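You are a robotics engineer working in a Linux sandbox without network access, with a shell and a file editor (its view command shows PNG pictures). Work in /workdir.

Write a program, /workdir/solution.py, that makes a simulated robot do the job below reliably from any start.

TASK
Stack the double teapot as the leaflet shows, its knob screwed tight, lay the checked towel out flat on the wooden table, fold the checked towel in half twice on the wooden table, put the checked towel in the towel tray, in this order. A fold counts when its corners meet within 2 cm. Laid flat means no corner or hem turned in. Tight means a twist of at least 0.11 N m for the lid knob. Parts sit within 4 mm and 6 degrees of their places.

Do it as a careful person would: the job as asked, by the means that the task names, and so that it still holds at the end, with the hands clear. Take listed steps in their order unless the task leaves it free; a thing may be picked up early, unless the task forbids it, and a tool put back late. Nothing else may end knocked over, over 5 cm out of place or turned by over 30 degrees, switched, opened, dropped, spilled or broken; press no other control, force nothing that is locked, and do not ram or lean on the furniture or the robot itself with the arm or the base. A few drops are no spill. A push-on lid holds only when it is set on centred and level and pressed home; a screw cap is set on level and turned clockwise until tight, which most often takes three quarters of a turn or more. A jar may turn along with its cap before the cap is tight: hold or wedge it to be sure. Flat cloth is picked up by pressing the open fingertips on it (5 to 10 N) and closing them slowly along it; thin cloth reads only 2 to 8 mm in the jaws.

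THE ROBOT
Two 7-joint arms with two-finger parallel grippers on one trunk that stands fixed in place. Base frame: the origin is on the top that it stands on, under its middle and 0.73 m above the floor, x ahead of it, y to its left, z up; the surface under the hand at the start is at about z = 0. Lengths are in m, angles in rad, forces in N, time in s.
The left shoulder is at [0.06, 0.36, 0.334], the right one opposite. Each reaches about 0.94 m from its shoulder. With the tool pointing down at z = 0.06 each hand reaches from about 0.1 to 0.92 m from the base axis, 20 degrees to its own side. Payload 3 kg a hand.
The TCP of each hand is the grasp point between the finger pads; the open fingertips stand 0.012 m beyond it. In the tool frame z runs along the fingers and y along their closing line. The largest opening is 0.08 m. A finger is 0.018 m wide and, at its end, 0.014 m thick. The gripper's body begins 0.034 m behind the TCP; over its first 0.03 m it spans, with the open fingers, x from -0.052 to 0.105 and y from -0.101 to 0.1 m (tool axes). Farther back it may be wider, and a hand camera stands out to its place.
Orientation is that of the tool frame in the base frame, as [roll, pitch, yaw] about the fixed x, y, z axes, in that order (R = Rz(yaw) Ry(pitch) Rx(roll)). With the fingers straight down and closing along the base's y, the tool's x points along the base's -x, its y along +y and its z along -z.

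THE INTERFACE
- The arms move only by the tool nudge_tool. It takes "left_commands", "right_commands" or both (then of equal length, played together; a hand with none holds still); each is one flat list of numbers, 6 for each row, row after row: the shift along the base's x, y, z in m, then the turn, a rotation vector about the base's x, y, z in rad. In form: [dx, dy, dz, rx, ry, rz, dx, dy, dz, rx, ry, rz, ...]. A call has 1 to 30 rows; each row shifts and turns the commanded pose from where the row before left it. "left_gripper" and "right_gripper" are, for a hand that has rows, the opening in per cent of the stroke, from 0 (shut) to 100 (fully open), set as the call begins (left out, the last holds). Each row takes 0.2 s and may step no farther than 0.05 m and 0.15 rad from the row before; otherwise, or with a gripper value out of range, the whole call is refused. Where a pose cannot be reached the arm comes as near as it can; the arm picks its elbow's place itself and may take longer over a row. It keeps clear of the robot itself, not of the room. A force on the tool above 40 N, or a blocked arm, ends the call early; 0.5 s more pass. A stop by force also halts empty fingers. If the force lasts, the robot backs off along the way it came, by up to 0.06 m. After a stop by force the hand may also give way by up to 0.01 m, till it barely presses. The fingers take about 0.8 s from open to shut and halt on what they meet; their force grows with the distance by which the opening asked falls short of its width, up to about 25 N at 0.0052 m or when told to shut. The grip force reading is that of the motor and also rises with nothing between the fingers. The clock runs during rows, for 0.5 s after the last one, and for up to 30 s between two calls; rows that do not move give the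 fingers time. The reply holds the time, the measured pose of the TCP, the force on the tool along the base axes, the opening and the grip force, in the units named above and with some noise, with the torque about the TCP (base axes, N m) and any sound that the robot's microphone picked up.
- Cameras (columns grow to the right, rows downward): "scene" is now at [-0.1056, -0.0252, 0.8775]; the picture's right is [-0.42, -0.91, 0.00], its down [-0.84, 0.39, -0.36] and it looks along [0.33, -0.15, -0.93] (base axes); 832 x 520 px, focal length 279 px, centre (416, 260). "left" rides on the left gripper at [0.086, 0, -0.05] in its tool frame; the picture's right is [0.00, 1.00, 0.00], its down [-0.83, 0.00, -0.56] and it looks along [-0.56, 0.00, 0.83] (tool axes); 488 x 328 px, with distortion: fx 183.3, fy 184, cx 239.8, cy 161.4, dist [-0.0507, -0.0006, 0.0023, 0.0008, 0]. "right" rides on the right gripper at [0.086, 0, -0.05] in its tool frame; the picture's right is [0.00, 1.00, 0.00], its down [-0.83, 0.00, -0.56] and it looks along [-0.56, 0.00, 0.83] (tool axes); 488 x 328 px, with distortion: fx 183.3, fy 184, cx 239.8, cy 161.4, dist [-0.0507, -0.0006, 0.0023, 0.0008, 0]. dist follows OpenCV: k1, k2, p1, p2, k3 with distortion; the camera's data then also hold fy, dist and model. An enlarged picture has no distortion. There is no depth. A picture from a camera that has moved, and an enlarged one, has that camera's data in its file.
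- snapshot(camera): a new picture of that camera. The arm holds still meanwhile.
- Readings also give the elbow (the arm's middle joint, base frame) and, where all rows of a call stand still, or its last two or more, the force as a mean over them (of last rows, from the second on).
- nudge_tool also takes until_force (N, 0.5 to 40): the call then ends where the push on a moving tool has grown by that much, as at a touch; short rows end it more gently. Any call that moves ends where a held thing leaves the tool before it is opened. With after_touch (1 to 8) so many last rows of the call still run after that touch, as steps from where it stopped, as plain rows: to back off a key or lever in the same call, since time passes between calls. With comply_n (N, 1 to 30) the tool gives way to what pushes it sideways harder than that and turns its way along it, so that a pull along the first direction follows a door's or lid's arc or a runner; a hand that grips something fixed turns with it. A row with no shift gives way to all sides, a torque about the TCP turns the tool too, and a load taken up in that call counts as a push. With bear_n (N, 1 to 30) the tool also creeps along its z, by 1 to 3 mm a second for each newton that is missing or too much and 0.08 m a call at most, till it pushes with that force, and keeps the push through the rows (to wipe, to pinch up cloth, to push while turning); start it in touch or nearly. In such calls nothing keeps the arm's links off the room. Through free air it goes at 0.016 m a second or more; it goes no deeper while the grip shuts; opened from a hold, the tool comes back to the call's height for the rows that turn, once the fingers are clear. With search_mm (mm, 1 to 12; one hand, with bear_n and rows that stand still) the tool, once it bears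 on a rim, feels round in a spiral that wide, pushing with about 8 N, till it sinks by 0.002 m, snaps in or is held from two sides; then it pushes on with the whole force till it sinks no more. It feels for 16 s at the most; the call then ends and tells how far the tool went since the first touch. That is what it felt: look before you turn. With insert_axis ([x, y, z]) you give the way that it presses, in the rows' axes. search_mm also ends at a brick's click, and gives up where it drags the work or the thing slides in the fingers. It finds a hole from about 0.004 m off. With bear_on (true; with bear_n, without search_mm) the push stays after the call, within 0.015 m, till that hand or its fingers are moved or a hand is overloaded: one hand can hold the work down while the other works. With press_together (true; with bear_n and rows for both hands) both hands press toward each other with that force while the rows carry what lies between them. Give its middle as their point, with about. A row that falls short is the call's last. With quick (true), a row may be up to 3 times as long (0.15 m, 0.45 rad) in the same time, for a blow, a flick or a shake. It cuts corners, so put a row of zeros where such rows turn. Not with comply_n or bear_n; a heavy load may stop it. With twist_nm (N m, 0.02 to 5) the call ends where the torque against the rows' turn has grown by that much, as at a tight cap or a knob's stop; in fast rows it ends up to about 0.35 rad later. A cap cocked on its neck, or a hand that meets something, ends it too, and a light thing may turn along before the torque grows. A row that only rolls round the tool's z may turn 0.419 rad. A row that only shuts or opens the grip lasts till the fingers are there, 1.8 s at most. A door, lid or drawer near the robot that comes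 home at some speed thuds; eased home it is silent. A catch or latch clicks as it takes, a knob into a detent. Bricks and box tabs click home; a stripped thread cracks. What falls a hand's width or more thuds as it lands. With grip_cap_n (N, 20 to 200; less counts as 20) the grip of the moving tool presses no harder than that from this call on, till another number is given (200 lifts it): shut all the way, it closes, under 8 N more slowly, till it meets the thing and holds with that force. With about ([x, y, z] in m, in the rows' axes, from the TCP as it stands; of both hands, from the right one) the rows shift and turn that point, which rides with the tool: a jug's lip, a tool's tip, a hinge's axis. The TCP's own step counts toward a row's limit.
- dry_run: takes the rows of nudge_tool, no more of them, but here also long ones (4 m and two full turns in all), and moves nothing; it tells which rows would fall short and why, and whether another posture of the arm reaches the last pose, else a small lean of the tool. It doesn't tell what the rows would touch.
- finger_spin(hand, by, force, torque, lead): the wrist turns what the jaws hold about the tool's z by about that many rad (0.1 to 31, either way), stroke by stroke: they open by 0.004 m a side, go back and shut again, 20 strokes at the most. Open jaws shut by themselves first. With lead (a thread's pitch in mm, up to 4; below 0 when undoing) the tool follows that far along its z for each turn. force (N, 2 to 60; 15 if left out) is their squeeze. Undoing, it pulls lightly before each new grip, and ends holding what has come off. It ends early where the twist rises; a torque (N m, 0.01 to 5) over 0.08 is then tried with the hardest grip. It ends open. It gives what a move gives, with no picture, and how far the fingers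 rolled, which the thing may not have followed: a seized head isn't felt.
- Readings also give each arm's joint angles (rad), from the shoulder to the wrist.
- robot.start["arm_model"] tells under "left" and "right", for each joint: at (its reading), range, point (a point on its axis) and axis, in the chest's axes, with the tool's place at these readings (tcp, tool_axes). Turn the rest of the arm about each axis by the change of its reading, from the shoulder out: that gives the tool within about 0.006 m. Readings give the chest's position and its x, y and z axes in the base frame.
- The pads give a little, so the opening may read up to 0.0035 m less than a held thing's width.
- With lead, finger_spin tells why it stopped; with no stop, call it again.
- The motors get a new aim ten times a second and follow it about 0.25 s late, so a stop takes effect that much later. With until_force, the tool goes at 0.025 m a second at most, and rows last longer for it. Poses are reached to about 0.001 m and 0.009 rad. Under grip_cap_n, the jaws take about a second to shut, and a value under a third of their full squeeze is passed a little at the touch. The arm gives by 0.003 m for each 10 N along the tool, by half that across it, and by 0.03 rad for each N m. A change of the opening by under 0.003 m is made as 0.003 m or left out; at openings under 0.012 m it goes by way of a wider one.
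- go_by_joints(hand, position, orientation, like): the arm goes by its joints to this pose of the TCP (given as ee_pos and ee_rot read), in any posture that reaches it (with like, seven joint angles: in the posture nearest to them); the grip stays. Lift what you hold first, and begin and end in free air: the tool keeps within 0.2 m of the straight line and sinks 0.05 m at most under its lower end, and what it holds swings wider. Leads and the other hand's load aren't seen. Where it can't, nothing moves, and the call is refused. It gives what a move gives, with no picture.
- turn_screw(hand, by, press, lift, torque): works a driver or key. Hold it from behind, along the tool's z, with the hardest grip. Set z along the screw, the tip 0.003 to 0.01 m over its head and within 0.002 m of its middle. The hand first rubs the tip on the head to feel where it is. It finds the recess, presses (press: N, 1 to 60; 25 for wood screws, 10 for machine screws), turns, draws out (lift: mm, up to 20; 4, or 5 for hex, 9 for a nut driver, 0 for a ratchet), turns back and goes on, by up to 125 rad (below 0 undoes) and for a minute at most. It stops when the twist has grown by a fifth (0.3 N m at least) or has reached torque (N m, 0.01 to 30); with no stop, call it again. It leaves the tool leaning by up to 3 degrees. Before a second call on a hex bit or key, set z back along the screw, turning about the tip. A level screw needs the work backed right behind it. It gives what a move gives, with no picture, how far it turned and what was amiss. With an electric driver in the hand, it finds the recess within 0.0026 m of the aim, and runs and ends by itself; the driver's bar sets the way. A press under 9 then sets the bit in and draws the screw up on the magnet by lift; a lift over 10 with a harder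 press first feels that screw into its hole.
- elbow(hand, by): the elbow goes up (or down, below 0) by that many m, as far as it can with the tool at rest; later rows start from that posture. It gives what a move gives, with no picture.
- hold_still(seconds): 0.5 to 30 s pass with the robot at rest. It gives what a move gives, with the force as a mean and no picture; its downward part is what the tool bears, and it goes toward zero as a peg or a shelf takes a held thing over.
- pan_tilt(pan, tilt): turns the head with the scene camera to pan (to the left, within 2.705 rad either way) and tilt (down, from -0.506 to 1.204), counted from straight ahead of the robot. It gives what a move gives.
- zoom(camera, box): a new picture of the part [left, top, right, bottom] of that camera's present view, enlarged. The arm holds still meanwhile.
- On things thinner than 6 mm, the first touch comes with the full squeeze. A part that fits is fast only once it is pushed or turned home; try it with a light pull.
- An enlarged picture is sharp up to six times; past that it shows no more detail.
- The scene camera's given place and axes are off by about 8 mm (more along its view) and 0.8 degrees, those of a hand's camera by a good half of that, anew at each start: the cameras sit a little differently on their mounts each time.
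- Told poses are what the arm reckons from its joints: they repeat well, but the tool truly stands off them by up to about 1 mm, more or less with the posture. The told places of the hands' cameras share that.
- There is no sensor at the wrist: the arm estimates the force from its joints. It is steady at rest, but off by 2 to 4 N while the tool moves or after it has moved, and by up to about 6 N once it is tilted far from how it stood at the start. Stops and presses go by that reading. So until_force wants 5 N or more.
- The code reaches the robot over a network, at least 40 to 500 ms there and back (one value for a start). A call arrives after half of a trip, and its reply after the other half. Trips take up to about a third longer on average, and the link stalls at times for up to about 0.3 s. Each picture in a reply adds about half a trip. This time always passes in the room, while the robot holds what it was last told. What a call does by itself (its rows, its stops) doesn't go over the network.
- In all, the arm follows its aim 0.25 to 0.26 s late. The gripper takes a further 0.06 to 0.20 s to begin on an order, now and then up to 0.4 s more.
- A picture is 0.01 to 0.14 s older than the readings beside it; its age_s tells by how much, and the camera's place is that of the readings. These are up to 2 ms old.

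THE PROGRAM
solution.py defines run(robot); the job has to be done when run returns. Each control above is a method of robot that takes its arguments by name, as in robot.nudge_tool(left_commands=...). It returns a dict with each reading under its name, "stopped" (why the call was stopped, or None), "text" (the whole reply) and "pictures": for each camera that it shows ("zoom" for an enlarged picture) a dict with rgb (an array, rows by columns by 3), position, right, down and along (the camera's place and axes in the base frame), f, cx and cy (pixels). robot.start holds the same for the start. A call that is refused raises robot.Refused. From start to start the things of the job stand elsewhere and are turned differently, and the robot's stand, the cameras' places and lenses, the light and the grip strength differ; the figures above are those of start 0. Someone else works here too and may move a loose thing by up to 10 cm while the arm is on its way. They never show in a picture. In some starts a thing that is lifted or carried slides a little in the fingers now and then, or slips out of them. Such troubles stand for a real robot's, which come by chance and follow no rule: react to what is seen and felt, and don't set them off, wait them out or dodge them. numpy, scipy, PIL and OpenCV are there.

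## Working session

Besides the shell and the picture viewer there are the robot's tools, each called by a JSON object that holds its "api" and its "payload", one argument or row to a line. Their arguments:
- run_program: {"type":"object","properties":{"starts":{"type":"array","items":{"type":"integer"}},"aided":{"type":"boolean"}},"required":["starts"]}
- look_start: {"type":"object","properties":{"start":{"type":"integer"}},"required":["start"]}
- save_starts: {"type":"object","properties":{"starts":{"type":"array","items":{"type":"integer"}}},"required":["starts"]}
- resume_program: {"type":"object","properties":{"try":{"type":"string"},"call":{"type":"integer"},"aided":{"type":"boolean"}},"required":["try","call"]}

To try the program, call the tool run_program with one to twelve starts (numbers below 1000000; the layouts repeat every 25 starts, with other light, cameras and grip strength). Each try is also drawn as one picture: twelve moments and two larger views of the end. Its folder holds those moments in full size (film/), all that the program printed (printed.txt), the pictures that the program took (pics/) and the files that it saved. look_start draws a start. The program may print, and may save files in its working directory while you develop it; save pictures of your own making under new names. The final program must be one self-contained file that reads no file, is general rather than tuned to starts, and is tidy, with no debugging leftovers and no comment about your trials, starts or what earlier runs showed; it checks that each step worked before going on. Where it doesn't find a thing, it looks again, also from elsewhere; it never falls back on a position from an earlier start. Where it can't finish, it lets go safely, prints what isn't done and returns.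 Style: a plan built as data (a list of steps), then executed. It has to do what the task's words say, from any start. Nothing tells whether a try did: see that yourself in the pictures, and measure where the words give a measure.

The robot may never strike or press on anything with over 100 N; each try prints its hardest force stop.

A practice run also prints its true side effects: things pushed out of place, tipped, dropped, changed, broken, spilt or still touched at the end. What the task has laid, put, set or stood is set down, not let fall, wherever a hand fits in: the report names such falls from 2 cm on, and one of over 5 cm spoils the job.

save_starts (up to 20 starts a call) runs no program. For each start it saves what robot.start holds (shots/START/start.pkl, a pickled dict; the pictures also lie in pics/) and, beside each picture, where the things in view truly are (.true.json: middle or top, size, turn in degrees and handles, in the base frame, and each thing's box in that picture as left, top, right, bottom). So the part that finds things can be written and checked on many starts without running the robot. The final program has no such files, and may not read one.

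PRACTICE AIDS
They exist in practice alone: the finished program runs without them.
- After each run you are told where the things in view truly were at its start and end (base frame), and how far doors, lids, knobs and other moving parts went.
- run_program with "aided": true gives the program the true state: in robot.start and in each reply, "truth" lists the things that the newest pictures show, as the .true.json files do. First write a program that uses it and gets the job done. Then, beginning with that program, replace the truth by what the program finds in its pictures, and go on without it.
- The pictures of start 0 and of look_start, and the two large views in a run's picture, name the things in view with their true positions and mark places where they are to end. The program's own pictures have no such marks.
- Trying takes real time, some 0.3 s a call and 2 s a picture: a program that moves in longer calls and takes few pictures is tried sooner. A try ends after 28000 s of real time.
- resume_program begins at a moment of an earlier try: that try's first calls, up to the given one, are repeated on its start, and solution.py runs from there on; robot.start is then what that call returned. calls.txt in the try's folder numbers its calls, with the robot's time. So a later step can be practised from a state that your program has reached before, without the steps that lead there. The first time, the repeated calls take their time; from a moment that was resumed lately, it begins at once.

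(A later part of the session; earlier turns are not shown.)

{"api": "run_program", "payload": {
  "starts": [236,237,238,239,240,241,242,243,244,245,246,247]
}}

```text
start 236: the program ran to its end; ended at 634 s after 366 calls; force stops 0; side effects: none; picture: runs/192_start236/film.png
truly, at the start (base frame, m): enamel kettle middle [0.559, -0.315, 0.06], turned 45.0 degrees; enamel teapot middle [0.717, -0.501, 0.045], turned 59.0 degrees; tea strainer middle [0.799, -0.324, 0.038], turned -46.0 degrees; teapot lid middle [0.716, -0.271, 0.03], turned 135.0 degrees; knob collar middle [0.582, -0.104, 0.004], turned -157.0 degrees; lid knob middle [0.644, -0.086, 0.01], turned -67.0 degrees; checked towel middle [0.327, -0.099, 0.01], its own corners [[0.514, -0.084, 0.001], [0.316, 0.094, 0.016], [0.325, -0.108, 0.012], [0.328, -0.304, 0.002]], 60% lying open; wooden table top [0.265, -0.251, 0.0], turned 135.0 degrees; towel tray top [0.195, 0.131, 0.004], turned 128.0 degrees; teapot leaflet middle [0.407, -0.591, 0.133], turned 136.0 degrees
truly, at the end (base frame, m): enamel kettle middle [0.559, -0.315, 0.06], turned 45.0 degrees; enamel teapot middle [0.559, -0.313, 0.142], turned 44.0 degrees; tea strainer middle [0.555, -0.316, 0.167], turned 69.0 degrees; teapot lid middle [0.554, -0.316, 0.207], turned 17.0 degrees; knob collar middle [0.554, -0.316, 0.213], turned 50.0 degrees; lid knob middle [0.554, -0.316, 0.227], turned 150.0 degrees; checked towel middle [0.211, 0.133, 0.008], its own corners [[0.238, 0.242, 0.017], [0.243, 0.246, 0.005], [0.249, 0.249, 0.006], [0.238, 0.243, 0.016]], 28% lying open; wooden table top [0.265, -0.251, 0.0], turned 135.0 degrees; towel tray top [0.207, 0.14, 0.004], turned 128.0 degrees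; towel tray middle [0.207, 0.14, 0.015], turned 128.0 degrees
set the teapot on the kettle: stopped in row 4 (right hand): the held thing left the tool; the commanded pose is now the measured one
put the knob on the stud: the knob is no longer where it was
The job is done.

start 237: the program ran to its end; ended at 553 s after 328 calls; force stops 0; side effects: none; picture: runs/192_start237/film.png
truly, at the start (base frame, m): enamel kettle middle [0.558, -0.316, 0.06], turned 45.0 degrees; enamel teapot middle [0.698, -0.502, 0.046], turned -126.0 degrees; tea strainer middle [0.82, -0.277, 0.032], turned 147.0 degrees; teapot lid middle [0.857, -0.382, 0.02], turned -89.0 degrees; knob collar middle [0.572, -0.047, 0.004], turned 131.0 degrees; lid knob middle [0.718, -0.18, 0.01], turned -179.0 degrees; checked towel middle [0.315, -0.086, 0.01], its own corners [[0.502, -0.074, 0.001], [0.3, 0.113, 0.001], [0.312, -0.094, 0.013], [0.313, -0.292, 0.002]], 59% lying open; wooden table top [0.265, -0.251, 0.0], turned 135.0 degrees; towel tray top [0.144, 0.168, 0.004], turned 121.0 degrees; drying board middle [0.622, -0.339, 0.005], turned 135.0 degrees; teapot leaflet middle [0.463, -0.617, 0.133], turned 135.0 degrees
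truly, at the end (base frame, m): enamel kettle middle [0.559, -0.316, 0.06], turned 45.0 degrees; enamel teapot middle [0.562, -0.314, 0.142], turned 43.0 degrees; tea strainer middle [0.56, -0.318, 0.167], turned 54.0 degrees; teapot lid middle [0.559, -0.319, 0.207], turned 152.0 degrees; knob collar middle [0.558, -0.318, 0.213], turned -25.0 degrees; lid knob middle [0.559, -0.319, 0.227], turned 21.0 degrees; checked towel middle [0.158, 0.167, 0.008], its own corners [[0.199, 0.268, 0.014], [0.206, 0.274, 0.005], [0.217, 0.277, 0.005], [0.199, 0.271, 0.012]], 28% lying open; wooden table top [0.265, -0.251, 0.0], turned 135.0 degrees; towel tray top [0.158, 0.176, 0.004], turned 121.0 degrees; towel tray middle [0.158, 0.176, 0.015], turned 121.0 degrees
The job is done.

start 238: the program ran to its end; ended at 619 s after 311 calls; force stops 0; side effects: none; picture: runs/192_start238/film.png
truly, at the start (base frame, m): enamel kettle middle [0.523, -0.28, 0.06], turned 45.0 degrees; enamel teapot middle [0.641, -0.428, 0.05], turned 97.0 degrees; tea strainer middle [0.803, -0.372, 0.028], turned -105.0 degrees; teapot lid middle [0.724, -0.264, 0.03], turned -63.0 degrees; knob collar middle [0.405, -0.215, 0.004], turned -166.0 degrees; lid knob middle [0.58, -0.052, 0.01], turned 168.0 degrees; checked towel middle [0.299, -0.07, 0.01], its own corners [[0.485, -0.042, 0.001], [0.267, 0.128, 0.001], [0.297, -0.078, 0.013], [0.314, -0.275, 0.002]], 59% lying open; wooden table top [0.23, -0.216, 0.0], turned 135.0 degrees; towel tray top [0.152, 0.16, 0.004], turned 137.0 degrees; drying board middle [0.587, -0.304, 0.005], turned 135.0 degrees; teapot leaflet middle [0.468, -0.605, 0.133], turned 139.0 degrees
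truly, at the end (base frame, m): enamel kettle middle [0.524, -0.28, 0.06], turned 45.0 degrees; enamel teapot middle [0.525, -0.278, 0.142], turned 45.0 degrees; tea strainer middle [0.521, -0.28, 0.167], turned -67.0 degrees; teapot lid middle [0.52, -0.28, 0.207], turned -177.0 degrees; knob collar middle [0.52, -0.28, 0.213], turned -56.0 degrees; lid knob middle [0.52, -0.28, 0.227], turned 30.0 degrees; checked towel middle [0.359, -0.076, 0.002], its own corners [[0.549, 0.026, 0.002], [0.27, -0.259, 0.001], [0.265, -0.264, 0.002], [0.542, 0.018, 0.003]], 53% lying open; wooden table top [0.23, -0.216, 0.0], turned 135.0 degrees; towel tray top [0.152, 0.16, 0.004], turned 137.0 degrees
put the collar on the stud: stopped in row 5 (right hand): the held thing left the tool; the commanded pose is now the measured one
fold the towel once: stopped in row 9 (left hand): the arm was blocked (arm near the robot's body); the commanded pose is now the measured one
fold the towel once: the towel is not lying flat
pull the towel square: the towel is not lying flat
lay the towel out flat: no short side of the towel lies open
lay the towel out flat: no short side of the towel lies open
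lay the towel out flat: no short side of the towel lies open
lay the towel out flat: no short side of the towel lies open
lay the towel out flat: no short side of the towel lies open
lay the towel out flat: no short side of the towel lies open
Not done: lay the towel out flat; pull the towel square; fold the towel once; fold the towel again; turn the folded towel about; put the towel in the tray

start 239: the program ran to its end; ended at 606 s after 362 calls; force stops 0; side effects: none; picture: runs/192_start239/film.png
truly, at the start (base frame, m): enamel kettle middle [0.596, -0.341, 0.06], turned 50.0 degrees; enamel teapot middle [0.781, -0.502, 0.041], turned 127.0 degrees; tea strainer middle [0.851, -0.335, 0.038], turned -118.0 degrees; teapot lid middle [0.763, -0.209, 0.025], turned 142.0 degrees; knob collar middle [0.487, -0.212, 0.004], turned -83.0 degrees; lid knob middle [0.595, -0.074, 0.01], turned 151.0 degrees; checked towel middle [0.343, -0.101, 0.01], its own corners [[0.531, -0.101, 0.001], [0.344, 0.099, 0.001], [0.341, -0.109, 0.013], [0.328, -0.306, 0.002]], 60% lying open; wooden table top [0.265, -0.251, 0.0], turned 135.0 degrees; towel tray top [0.18, 0.158, 0.004], turned 138.0 degrees; teapot leaflet middle [0.494, -0.611, 0.133], turned 134.0 degrees; drying board middle [0.661, -0.36, 0.005], turned 140.0 degrees
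truly, at the end (base frame, m): enamel kettle middle [0.596, -0.341, 0.06], turned 50.0 degrees; enamel teapot middle [0.597, -0.339, 0.142], turned 49.0 degrees; tea strainer middle [0.594, -0.343, 0.167], turned 78.0 degrees; teapot lid middle [0.593, -0.343, 0.207], turned 12.0 degrees; knob collar middle [0.593, -0.342, 0.213], turned 151.0 degrees; lid knob middle [0.593, -0.343, 0.227], turned 2.0 degrees; checked towel middle [0.202, 0.167, 0.009], its own corners [[0.22, 0.285, 0.01], [0.208, 0.277, 0.005], [0.217, 0.283, 0.005], [0.218, 0.285, 0.01]], 27% lying open; wooden table top [0.265, -0.251, 0.0], turned 135.0 degrees; towel tray top [0.191, 0.17, 0.004], turned 137.0 degrees; towel tray middle [0.191, 0.17, 0.015], turned 137.0 degrees
find the things: the views of the kettle do not agree
The job is done.

start 240: the program ran to its end; ended at 592 s after 342 calls; force stops 1, the hardest at 40 N; side effects: none; picture: runs/192_start240/film.png
truly, at the start (base frame, m): enamel kettle middle [0.558, -0.316, 0.06], turned 45.0 degrees; enamel teapot middle [0.643, -0.446, 0.05], turned 45.0 degrees; tea strainer middle [0.787, -0.465, 0.028], turned 79.0 degrees; teapot lid middle [0.863, -0.323, 0.021], turned -40.0 degrees; knob collar middle [0.723, -0.301, 0.014], turned -117.0 degrees; lid knob middle [0.848, -0.405, 0.01], turned 138.0 degrees; checked towel middle [0.343, -0.125, 0.01], its own corners [[0.531, -0.137, 0.001], [0.357, 0.075, 0.001], [0.34, -0.132, 0.013], [0.314, -0.327, 0.002]], 60% lying open; wooden table top [0.265, -0.251, 0.0], turned 135.0 degrees; towel tray top [0.172, 0.162, 0.004], turned 152.0 degrees; drying board middle [0.622, -0.339, 0.005], turned 135.0 degrees; teapot leaflet middle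 [0.463, -0.623, 0.133], turned 127.0 degrees
truly, at the end (base frame, m): enamel kettle middle [0.559, -0.316, 0.06], turned 45.0 degrees; enamel teapot middle [0.561, -0.315, 0.142], turned 46.0 degrees; tea strainer middle [0.558, -0.319, 0.167], turned -167.0 degrees; teapot lid middle [0.557, -0.319, 0.207], turned -163.0 degrees; knob collar middle [0.558, -0.319, 0.213], turned 117.0 degrees; lid knob middle [0.557, -0.319, 0.227], turned 26.0 degrees; checked towel middle [0.193, 0.176, 0.009], its own corners [[0.179, 0.295, 0.014], [0.176, 0.286, 0.005], [0.181, 0.293, 0.006], [0.177, 0.294, 0.013]], 28% lying open; wooden table top [0.265, -0.251, 0.0], turned 135.0 degrees; towel tray top [0.18, 0.176, 0.004], turned 152.0 degrees; towel tray middle [0.18, 0.176, 0.015], turned 152.0 degrees
The job is done.

start 241: the program ran to its end; ended at 707 s after 381 calls; force stops 3, the hardest at 40 N; side effects: none; picture: runs/192_start241/film.png
truly, at the start (base frame, m): enamel kettle middle [0.374, -0.542, 0.06], turned -178.0 degrees; enamel teapot middle [0.339, -0.753, 0.045], turned -178.0 degrees; tea strainer middle [0.583, -0.676, 0.028], turned -101.0 degrees; teapot lid middle [0.507, -0.758, 0.02], turned 105.0 degrees; knob collar middle [0.566, -0.451, 0.011], turned 56.0 degrees; lid knob middle [0.457, -0.407, 0.01], turned -93.0 degrees; checked towel middle [0.42, -0.221, 0.01], its own corners [[0.557, -0.348, 0.001], [0.556, -0.075, 0.001], [0.413, -0.224, 0.013], [0.269, -0.36, 0.002]], 59% lying open; wooden table top [0.21, -0.265, 0.0], turned 90.0 degrees; towel tray top [0.418, 0.11, 0.004], turned 99.0 degrees; drying board middle [0.4, -0.58, 0.005], turned 90.0 degrees; towel tray middle [0.418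, 0.11, 0.015], turned 99.0 degrees; teapot leaflet middle [0.104, -0.727, 0.133], turned 90.0 degrees
truly, at the end (base frame, m): enamel kettle middle [0.376, -0.541, 0.06], turned -180.0 degrees; enamel teapot middle [0.374, -0.54, 0.142], turned 178.0 degrees; tea strainer middle [0.379, -0.538, 0.167], turned -86.0 degrees; teapot lid middle [0.38, -0.537, 0.207], turned -4.0 degrees; knob collar middle [0.379, -0.538, 0.213], turned -81.0 degrees; lid knob middle [0.38, -0.537, 0.227], turned 129.0 degrees; checked towel middle [0.429, 0.108, 0.013], its own corners [[0.339, 0.042, 0.026], [0.363, 0.036, 0.005], [0.335, 0.034, 0.005], [0.354, 0.043, 0.03]], 26% lying open; wooden table top [0.21, -0.265, 0.0], turned 90.0 degrees; towel tray top [0.432, 0.112, 0.004], turned 98.0 degrees; jar of coconut middle [0.495, 0.65, 0.033], turned 84.0 degrees; box of cocoa middle [0.38, 0.645, 0.031], turned 84.0 degrees; jar of pudding mix middle [0.515, 0.75, 0.033], turned 88.0 degrees; box of vanilla sugar middle [0.405, 0.75, 0.018], turned 88.0 degrees; box of chocolate drops middle [0.31, 0.74, 0.019], turned 88.0 degrees; towel tray middle [0.432, 0.112, 0.015], turned 98.0 degrees
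set the teapot on the kettle: stopped in row 3 (right hand): the held thing left the tool; the commanded pose is now the measured one
The job is done.

start 242: the program ran to its end; ended at 660 s after 326 calls; force stops 1, the hardest at 40 N; side effects: none; picture: runs/192_start242/film.png
truly, at the start (base frame, m): enamel kettle middle [0.559, -0.315, 0.06], turned 45.0 degrees; enamel teapot middle [0.643, -0.446, 0.05], turned 45.0 degrees; tea strainer middle [0.81, -0.436, 0.028], turned 46.0 degrees; teapot lid middle [0.711, -0.206, 0.03], turned -113.0 degrees; knob collar middle [0.843, -0.371, 0.004], turned -67.0 degrees; lid knob middle [0.615, -0.077, 0.01], turned 43.0 degrees; checked towel middle [0.365, -0.117, 0.01], its own corners [[0.553, -0.107, 0.001], [0.354, 0.083, 0.001], [0.363, -0.124, 0.013], [0.361, -0.322, 0.002]], 59% lying open; wooden table top [0.265, -0.251, 0.0], turned 135.0 degrees; towel tray top [0.168, 0.143, 0.004], turned 126.0 degrees; teapot leaflet middle [0.456, -0.652, 0.133], turned 125.0 degrees; drying board middle [0.622, -0.339, 0.005], turned 135.0 degrees
truly, at the end (base frame, m): enamel kettle middle [0.559, -0.315, 0.06], turned 45.0 degrees; enamel teapot middle [0.562, -0.312, 0.142], turned 48.0 degrees; tea strainer middle [0.558, -0.316, 0.167], turned -84.0 degrees; teapot lid middle [0.557, -0.316, 0.207], turned 132.0 degrees; knob collar middle [0.557, -0.316, 0.213], turned -167.0 degrees; lid knob middle [0.557, -0.316, 0.227], turned -82.0 degrees; checked towel middle [0.195, 0.154, 0.009], its own corners [[0.235, 0.264, 0.018], [0.221, 0.262, 0.005], [0.229, 0.266, 0.005], [0.233, 0.265, 0.018]], 27% lying open; wooden table top [0.265, -0.251, 0.0], turned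 135.0 degrees; towel tray top [0.184, 0.156, 0.004], turned 126.0 degrees; towel tray middle [0.184, 0.156, 0.015], turned 126.0 degrees
The job is done.

start 243: the program ran to its end; ended at 833 s after 379 calls; force stops 0; side effects: none; picture: runs/192_start243/film.png
truly, at the start (base frame, m): enamel kettle middle [0.581, -0.327, 0.06], turned 43.0 degrees; enamel teapot middle [0.721, -0.509, 0.046], turned 53.0 degrees; tea strainer middle [0.894, -0.39, 0.026], turned -139.0 degrees; teapot lid middle [0.791, -0.29, 0.03], turned 123.0 degrees; knob collar middle [0.739, -0.226, 0.014], turned -129.0 degrees; lid knob middle [0.657, -0.149, 0.02], turned 137.0 degrees; checked towel middle [0.37, -0.15, 0.01], its own corners [[0.557, -0.157, 0.001], [0.377, 0.05, 0.001], [0.367, -0.157, 0.013], [0.346, -0.354, 0.002]], 59% lying open; wooden table top [0.265, -0.251, 0.0], turned 135.0 degrees; towel tray top [0.134, 0.155, 0.004], turned 132.0 degrees; drying board middle [0.645, -0.353, 0.005], turned 133.0 degrees; teapot leaflet middle [0.49, -0.67, 0.133], turned 124.0 degrees
truly, at the end (base frame, m): enamel kettle middle [0.582, -0.327, 0.06], turned 43.0 degrees; enamel teapot middle [0.584, -0.326, 0.142], turned 40.0 degrees; tea strainer middle [0.58, -0.329, 0.167], turned -139.0 degrees; teapot lid middle [0.579, -0.33, 0.207], turned 13.0 degrees; knob collar middle [0.58, -0.33, 0.213], turned 117.0 degrees; lid knob middle [0.579, -0.33, 0.227], turned 5.0 degrees; checked towel middle [0.15, 0.159, 0.009], its own corners [[0.177, 0.268, 0.013], [0.17, 0.269, 0.005], [0.182, 0.275, 0.005], [0.175, 0.273, 0.011]], 28% lying open; wooden table top [0.265, -0.251, 0.0], turned 135.0 degrees; towel tray top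 [0.143, 0.163, 0.004], turned 132.0 degrees; towel tray middle [0.143, 0.163, 0.015], turned 132.0 degrees
The job is done.

start 244: the program ran to its end; ended at 651 s after 388 calls; force stops 1, the hardest at 40 N; side effects: none; picture: runs/192_start244/film.png
truly, at the start (base frame, m): enamel kettle middle [0.598, -0.35, 0.06], turned 46.0 degrees; enamel teapot middle [0.751, -0.515, 0.047], turned -179.0 degrees; tea strainer middle [0.875, -0.355, 0.038], turned -76.0 degrees; teapot lid middle [0.755, -0.302, 0.03], turned 136.0 degrees; knob collar middle [0.527, -0.145, 0.004], turned 67.0 degrees; lid knob middle [0.586, -0.122, 0.01], turned 48.0 degrees; checked towel middle [0.331, -0.089, 0.01], its own corners [[0.519, -0.092, 0.001], [0.334, 0.111, 0.001], [0.328, -0.097, 0.013], [0.313, -0.294, 0.002]], 59% lying open; wooden table top [0.265, -0.251, 0.0], turned 135.0 degrees; towel tray top [0.151, 0.179, 0.004], turned 141.0 degrees; drying board middle [0.663, -0.372, 0.005], turned 136.0 degrees; teapot leaflet middle [0.48, -0.653, 0.133], turned 128.0 degrees
truly, at the end (base frame, m): enamel kettle middle [0.598, -0.35, 0.06], turned 46.0 degrees; enamel teapot middle [0.599, -0.349, 0.142], turned 44.0 degrees; tea strainer middle [0.594, -0.351, 0.167], turned 165.0 degrees; teapot lid middle [0.593, -0.352, 0.207], turned 44.0 degrees; knob collar middle [0.593, -0.351, 0.213], turned -66.0 degrees; lid knob middle [0.593, -0.352, 0.227], turned -75.0 degrees; checked towel middle [0.175, 0.194, 0.01], its own corners [[0.186, 0.308, 0.015], [0.173, 0.305, 0.005], [0.18, 0.313, 0.006], [0.18, 0.311, 0.015]], 27% lying open; wooden table top [0.265, -0.251, 0.0], turned 135.0 degrees; towel tray top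 [0.163, 0.194, 0.004], turned 141.0 degrees; towel tray middle [0.163, 0.194, 0.015], turned 141.0 degrees
set the teapot on the kettle: the teapot does not sit right
The job is done.

start 245: the program ran to its end; ended at 599 s after 360 calls; force stops 0; side effects: none; picture: runs/192_start245/film.png
truly, at the start (base frame, m): enamel kettle middle [0.558, -0.316, 0.06], turned 45.0 degrees; enamel teapot middle [0.643, -0.446, 0.05], turned 45.0 degrees; tea strainer middle [0.657, -0.111, 0.032], turned -81.0 degrees; teapot lid middle [0.716, -0.271, 0.03], turned 135.0 degrees; knob collar middle [0.87, -0.397, 0.004], turned -78.0 degrees; lid knob middle [0.828, -0.282, 0.01], turned -8.0 degrees; checked towel middle [0.353, -0.118, 0.01], its own corners [[0.54, -0.094, 0.001], [0.33, 0.08, 0.001], [0.351, -0.127, 0.013], [0.363, -0.323, 0.002]], 60% lying open; wooden table top [0.265, -0.251, 0.0], turned 135.0 degrees; towel tray top [0.134, 0.15, 0.004], turned 136.0 degrees; drying board middle [0.622, -0.339, 0.005], turned 135.0 degrees; teapot leaflet middle [0.472, -0.639, 0.133], turned 145.0 degrees
truly, at the end (base frame, m): enamel kettle middle [0.559, -0.315, 0.06], turned 45.0 degrees; enamel teapot middle [0.562, -0.312, 0.142], turned 45.0 degrees; tea strainer middle [0.558, -0.316, 0.167], turned -105.0 degrees; teapot lid middle [0.558, -0.316, 0.207], turned 24.0 degrees; knob collar middle [0.557, -0.316, 0.213], turned 147.0 degrees; lid knob middle [0.558, -0.316, 0.227], turned -117.0 degrees; checked towel middle [0.411, -0.022, 0.007], its own corners [[0.476, -0.028, 0.007], [0.528, -0.021, 0.001], [0.534, -0.026, 0.001], [0.426, -0.05, 0.003]], 27% lying open; wooden table top [0.265, -0.251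, 0.0], turned 135.0 degrees; towel tray top [0.134, 0.15, 0.004], turned 136.0 degrees
turn the folded towel about: the towel is not neatly folded twice
turn the folded towel about: the towel is not neatly folded twice
fold the towel again: the towel is not neatly folded once
fold the towel once: the towel is not lying flat
pull the towel square: the towel is not lying flat
lay the towel out flat: no short side of the towel lies open
lay the towel out flat: no short side of the towel lies open
lay the towel out flat: no short side of the towel lies open
lay the towel out flat: no short side of the towel lies open
lay the towel out flat: no short side of the towel lies open
lay the towel out flat: no short side of the towel lies open
Not done: lay the towel out flat; pull the towel square; fold the towel once; fold the towel again; turn the folded towel about; put the towel in the tray

start 246: the program ran to its end; ended at 564 s after 322 calls; force stops 0; side effects: none; picture: runs/192_start246/film.png
truly, at the start (base frame, m): enamel kettle middle [0.558, -0.316, 0.06], turned 45.0 degrees; enamel teapot middle [0.764, -0.47, 0.04], turned 134.0 degrees; tea strainer middle [0.76, -0.289, 0.038], turned -24.0 degrees; teapot lid middle [0.846, -0.388, 0.02], turned 162.0 degrees; knob collar middle [0.508, -0.179, 0.004], turned 68.0 degrees; lid knob middle [0.67, -0.122, 0.01], turned -30.0 degrees; checked towel middle [0.385, -0.05, 0.01], its own corners [[0.572, -0.041, 0.001], [0.375, 0.15, 0.001], [0.383, -0.058, 0.013], [0.38, -0.255, 0.002]], 59% lying open; wooden table top [0.265, -0.251, 0.0], turned 135.0 degrees; towel tray top [0.165, 0.153, 0.004], turned 145.0 degrees; drying board middle [0.622, -0.339, 0.005], turned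 135.0 degrees; teapot leaflet middle [0.444, -0.641, 0.133], turned 148.0 degrees
truly, at the end (base frame, m): enamel kettle middle [0.559, -0.316, 0.06], turned 45.0 degrees; enamel teapot middle [0.562, -0.314, 0.142], turned 44.0 degrees; tea strainer middle [0.56, -0.316, 0.167], turned -28.0 degrees; teapot lid middle [0.56, -0.316, 0.207], turned 45.0 degrees; knob collar middle [0.561, -0.316, 0.213], turned -68.0 degrees; lid knob middle [0.56, -0.316, 0.227], turned -161.0 degrees; checked towel middle [0.179, 0.156, 0.01], its own corners [[0.182, 0.272, 0.013], [0.167, 0.267, 0.005], [0.17, 0.273, 0.006], [0.17, 0.27, 0.014]], 27% lying open; wooden table top [0.265, -0.251, 0.0], turned 135.0 degrees; towel tray top [0.172, 0.164, 0.004], turned 145.0 degrees; towel tray middle [0.172, 0.164, 0.015], turned 145.0 degrees
The job is done.

start 247: the program ran to its end; ended at 648 s after 276 calls; force stops 0; side effects: tea strainer on the floor; picture: runs/192_start247/film.png
truly, at the start (base frame, m): enamel kettle middle [0.57, -0.386, 0.06], turned 46.0 degrees; enamel teapot middle [0.658, -0.515, 0.05], turned 46.0 degrees; tea strainer middle [0.864, -0.374, 0.028], turned 30.0 degrees; teapot lid middle [0.727, -0.338, 0.03], turned 136.0 degrees; knob collar middle [0.816, -0.602, 0.004], turned 1.0 degrees; lid knob middle [0.605, -0.183, 0.01], turned 104.0 degrees; checked towel middle [0.352, -0.211, 0.01], its own corners [[0.537, -0.18, 0.001], [0.318, -0.013, 0.001], [0.351, -0.219, 0.013], [0.37, -0.415, 0.002]], 60% lying open; wooden table top [0.265, -0.322, 0.0], turned 135.0 degrees; towel tray top [0.175, 0.12, 0.004], turned 137.0 degrees; teapot leaflet middle [0.481, -0.71, 0.133], turned 143.0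 degrees
truly, at the end (base frame, m): enamel kettle middle [0.57, -0.387, 0.06], turned 46.0 degrees; enamel teapot middle [0.573, -0.386, 0.142], turned 46.0 degrees; tea strainer middle [0.766, -0.022, -0.704], turned -174.0 degrees; teapot lid middle [0.727, -0.338, 0.03], turned 136.0 degrees; knob collar middle [0.816, -0.602, 0.004], turned 1.0 degrees; lid knob middle [0.605, -0.183, 0.01], turned 104.0 degrees; checked towel middle [0.352, -0.211, 0.01], its own corners [[0.537, -0.18, 0.001], [0.318, -0.013, 0.001], [0.351, -0.219, 0.013], [0.37, -0.415, 0.002]], 60% lying open; wooden table top [0.265, -0.322, 0.0], turned 135.0 degrees; towel tray top [0.175, 0.12, 0.004], turned 137.0 degrees; drying board middle [0.635, -0.409, 0.005], turned 136.0 degrees; towel tray middle [0.175, 0.12, 0.015], turned 137.0 degrees
set the teapot on the kettle: no room to set the teapot down
put the strainer in the teapot: stopped in row 3 (right hand): the held thing left the tool; the commanded pose is now the measured one
put the strainer in the teapot: the strainer is nowhere to be seen
put the strainer in the teapot: the strainer is nowhere to be seen
put the strainer in the teapot: the strainer is nowhere to be seen
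put the strainer in the teapot: the strainer is nowhere to be seen
Not done: put the strainer in the teapot; put the lid on the strainer; put the collar on the stud; put the knob on the stud; screw the knob tight; find the tray; lay the towel out flat; pull the towel square; fold the towel once; fold the towel again; turn the folded towel about; put the towel in the tray
```

```bash
cd /workdir; python - <<'E'
import glob,cv2,numpy as np
def grab(st,a,b):
    fs=sorted(glob.glob('/workdir/runs/192_start%d/pics/*_zoom.png'%st))[a:b]; out=[]
    for p in fs:
        im=cv2.imread(p); im=cv2.resize(np.clip(im*(100/im.mean()),0,255).astype(np.uint8),(366,246)); cv2.putText(im,'%d %s'%(st,p[-12:-9]),(3,14),0,0.5,(0,255,255)); out.append(im)
    return out
ims=grab(241,-12,None)+grab(245,-16,-8)+grab(247,13,17)
ims+=[0*ims[0]]*(-len(ims)%4)
cv2.imwrite('/workdir/pics/m1.png',np.vstack([np.hstack(ims[i:i+4]) for i in range(0,len(ims),4)]))
E
awk '$1>300 && $1<365 {printf "%s:%.1f%s ", $1,$2-p,($4=="nudge_tool"?"":substr($4,1,1))} {p=$2}' runs/192_start241/calls.txt
```

```text
301:0.2z 302:1.1 303:2.8 304:1.8 305:1.4 306:3.3 307:0.1z 308:3.5 309:0.2z 310:1.1 311:2.4 312:1.3 313:1.0 314:1.3 315:1.4 316:1.0 317:1.2 318:6.1 319:0.1z 320:2.1 321:2.9 322:1.4 323:1.5 324:4.5 325:2.2g 326:0.1z 327:2.6 328:0.1z 329:1.2 330:2.1 331:1.3 332:1.6 333:1.6 334:1.8 335:1.6 336:1.8 337:1.6 338:1.5 339:4.2 340:2.7g 341:0.1z 342:2.2 343:0.1z 344:2.2 345:0.1z 346:3.6 347:0.1z 348:1.2 349:2.4 350:1.6 351:1.5 352:3.2 353:0.2z 354:3.4 355:0.1z 356:1.2 357:2.5 358:2.2 359:1.4 360:3.3 361:0.1z 362:3.4 363:0.1z 364:1.2 
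```

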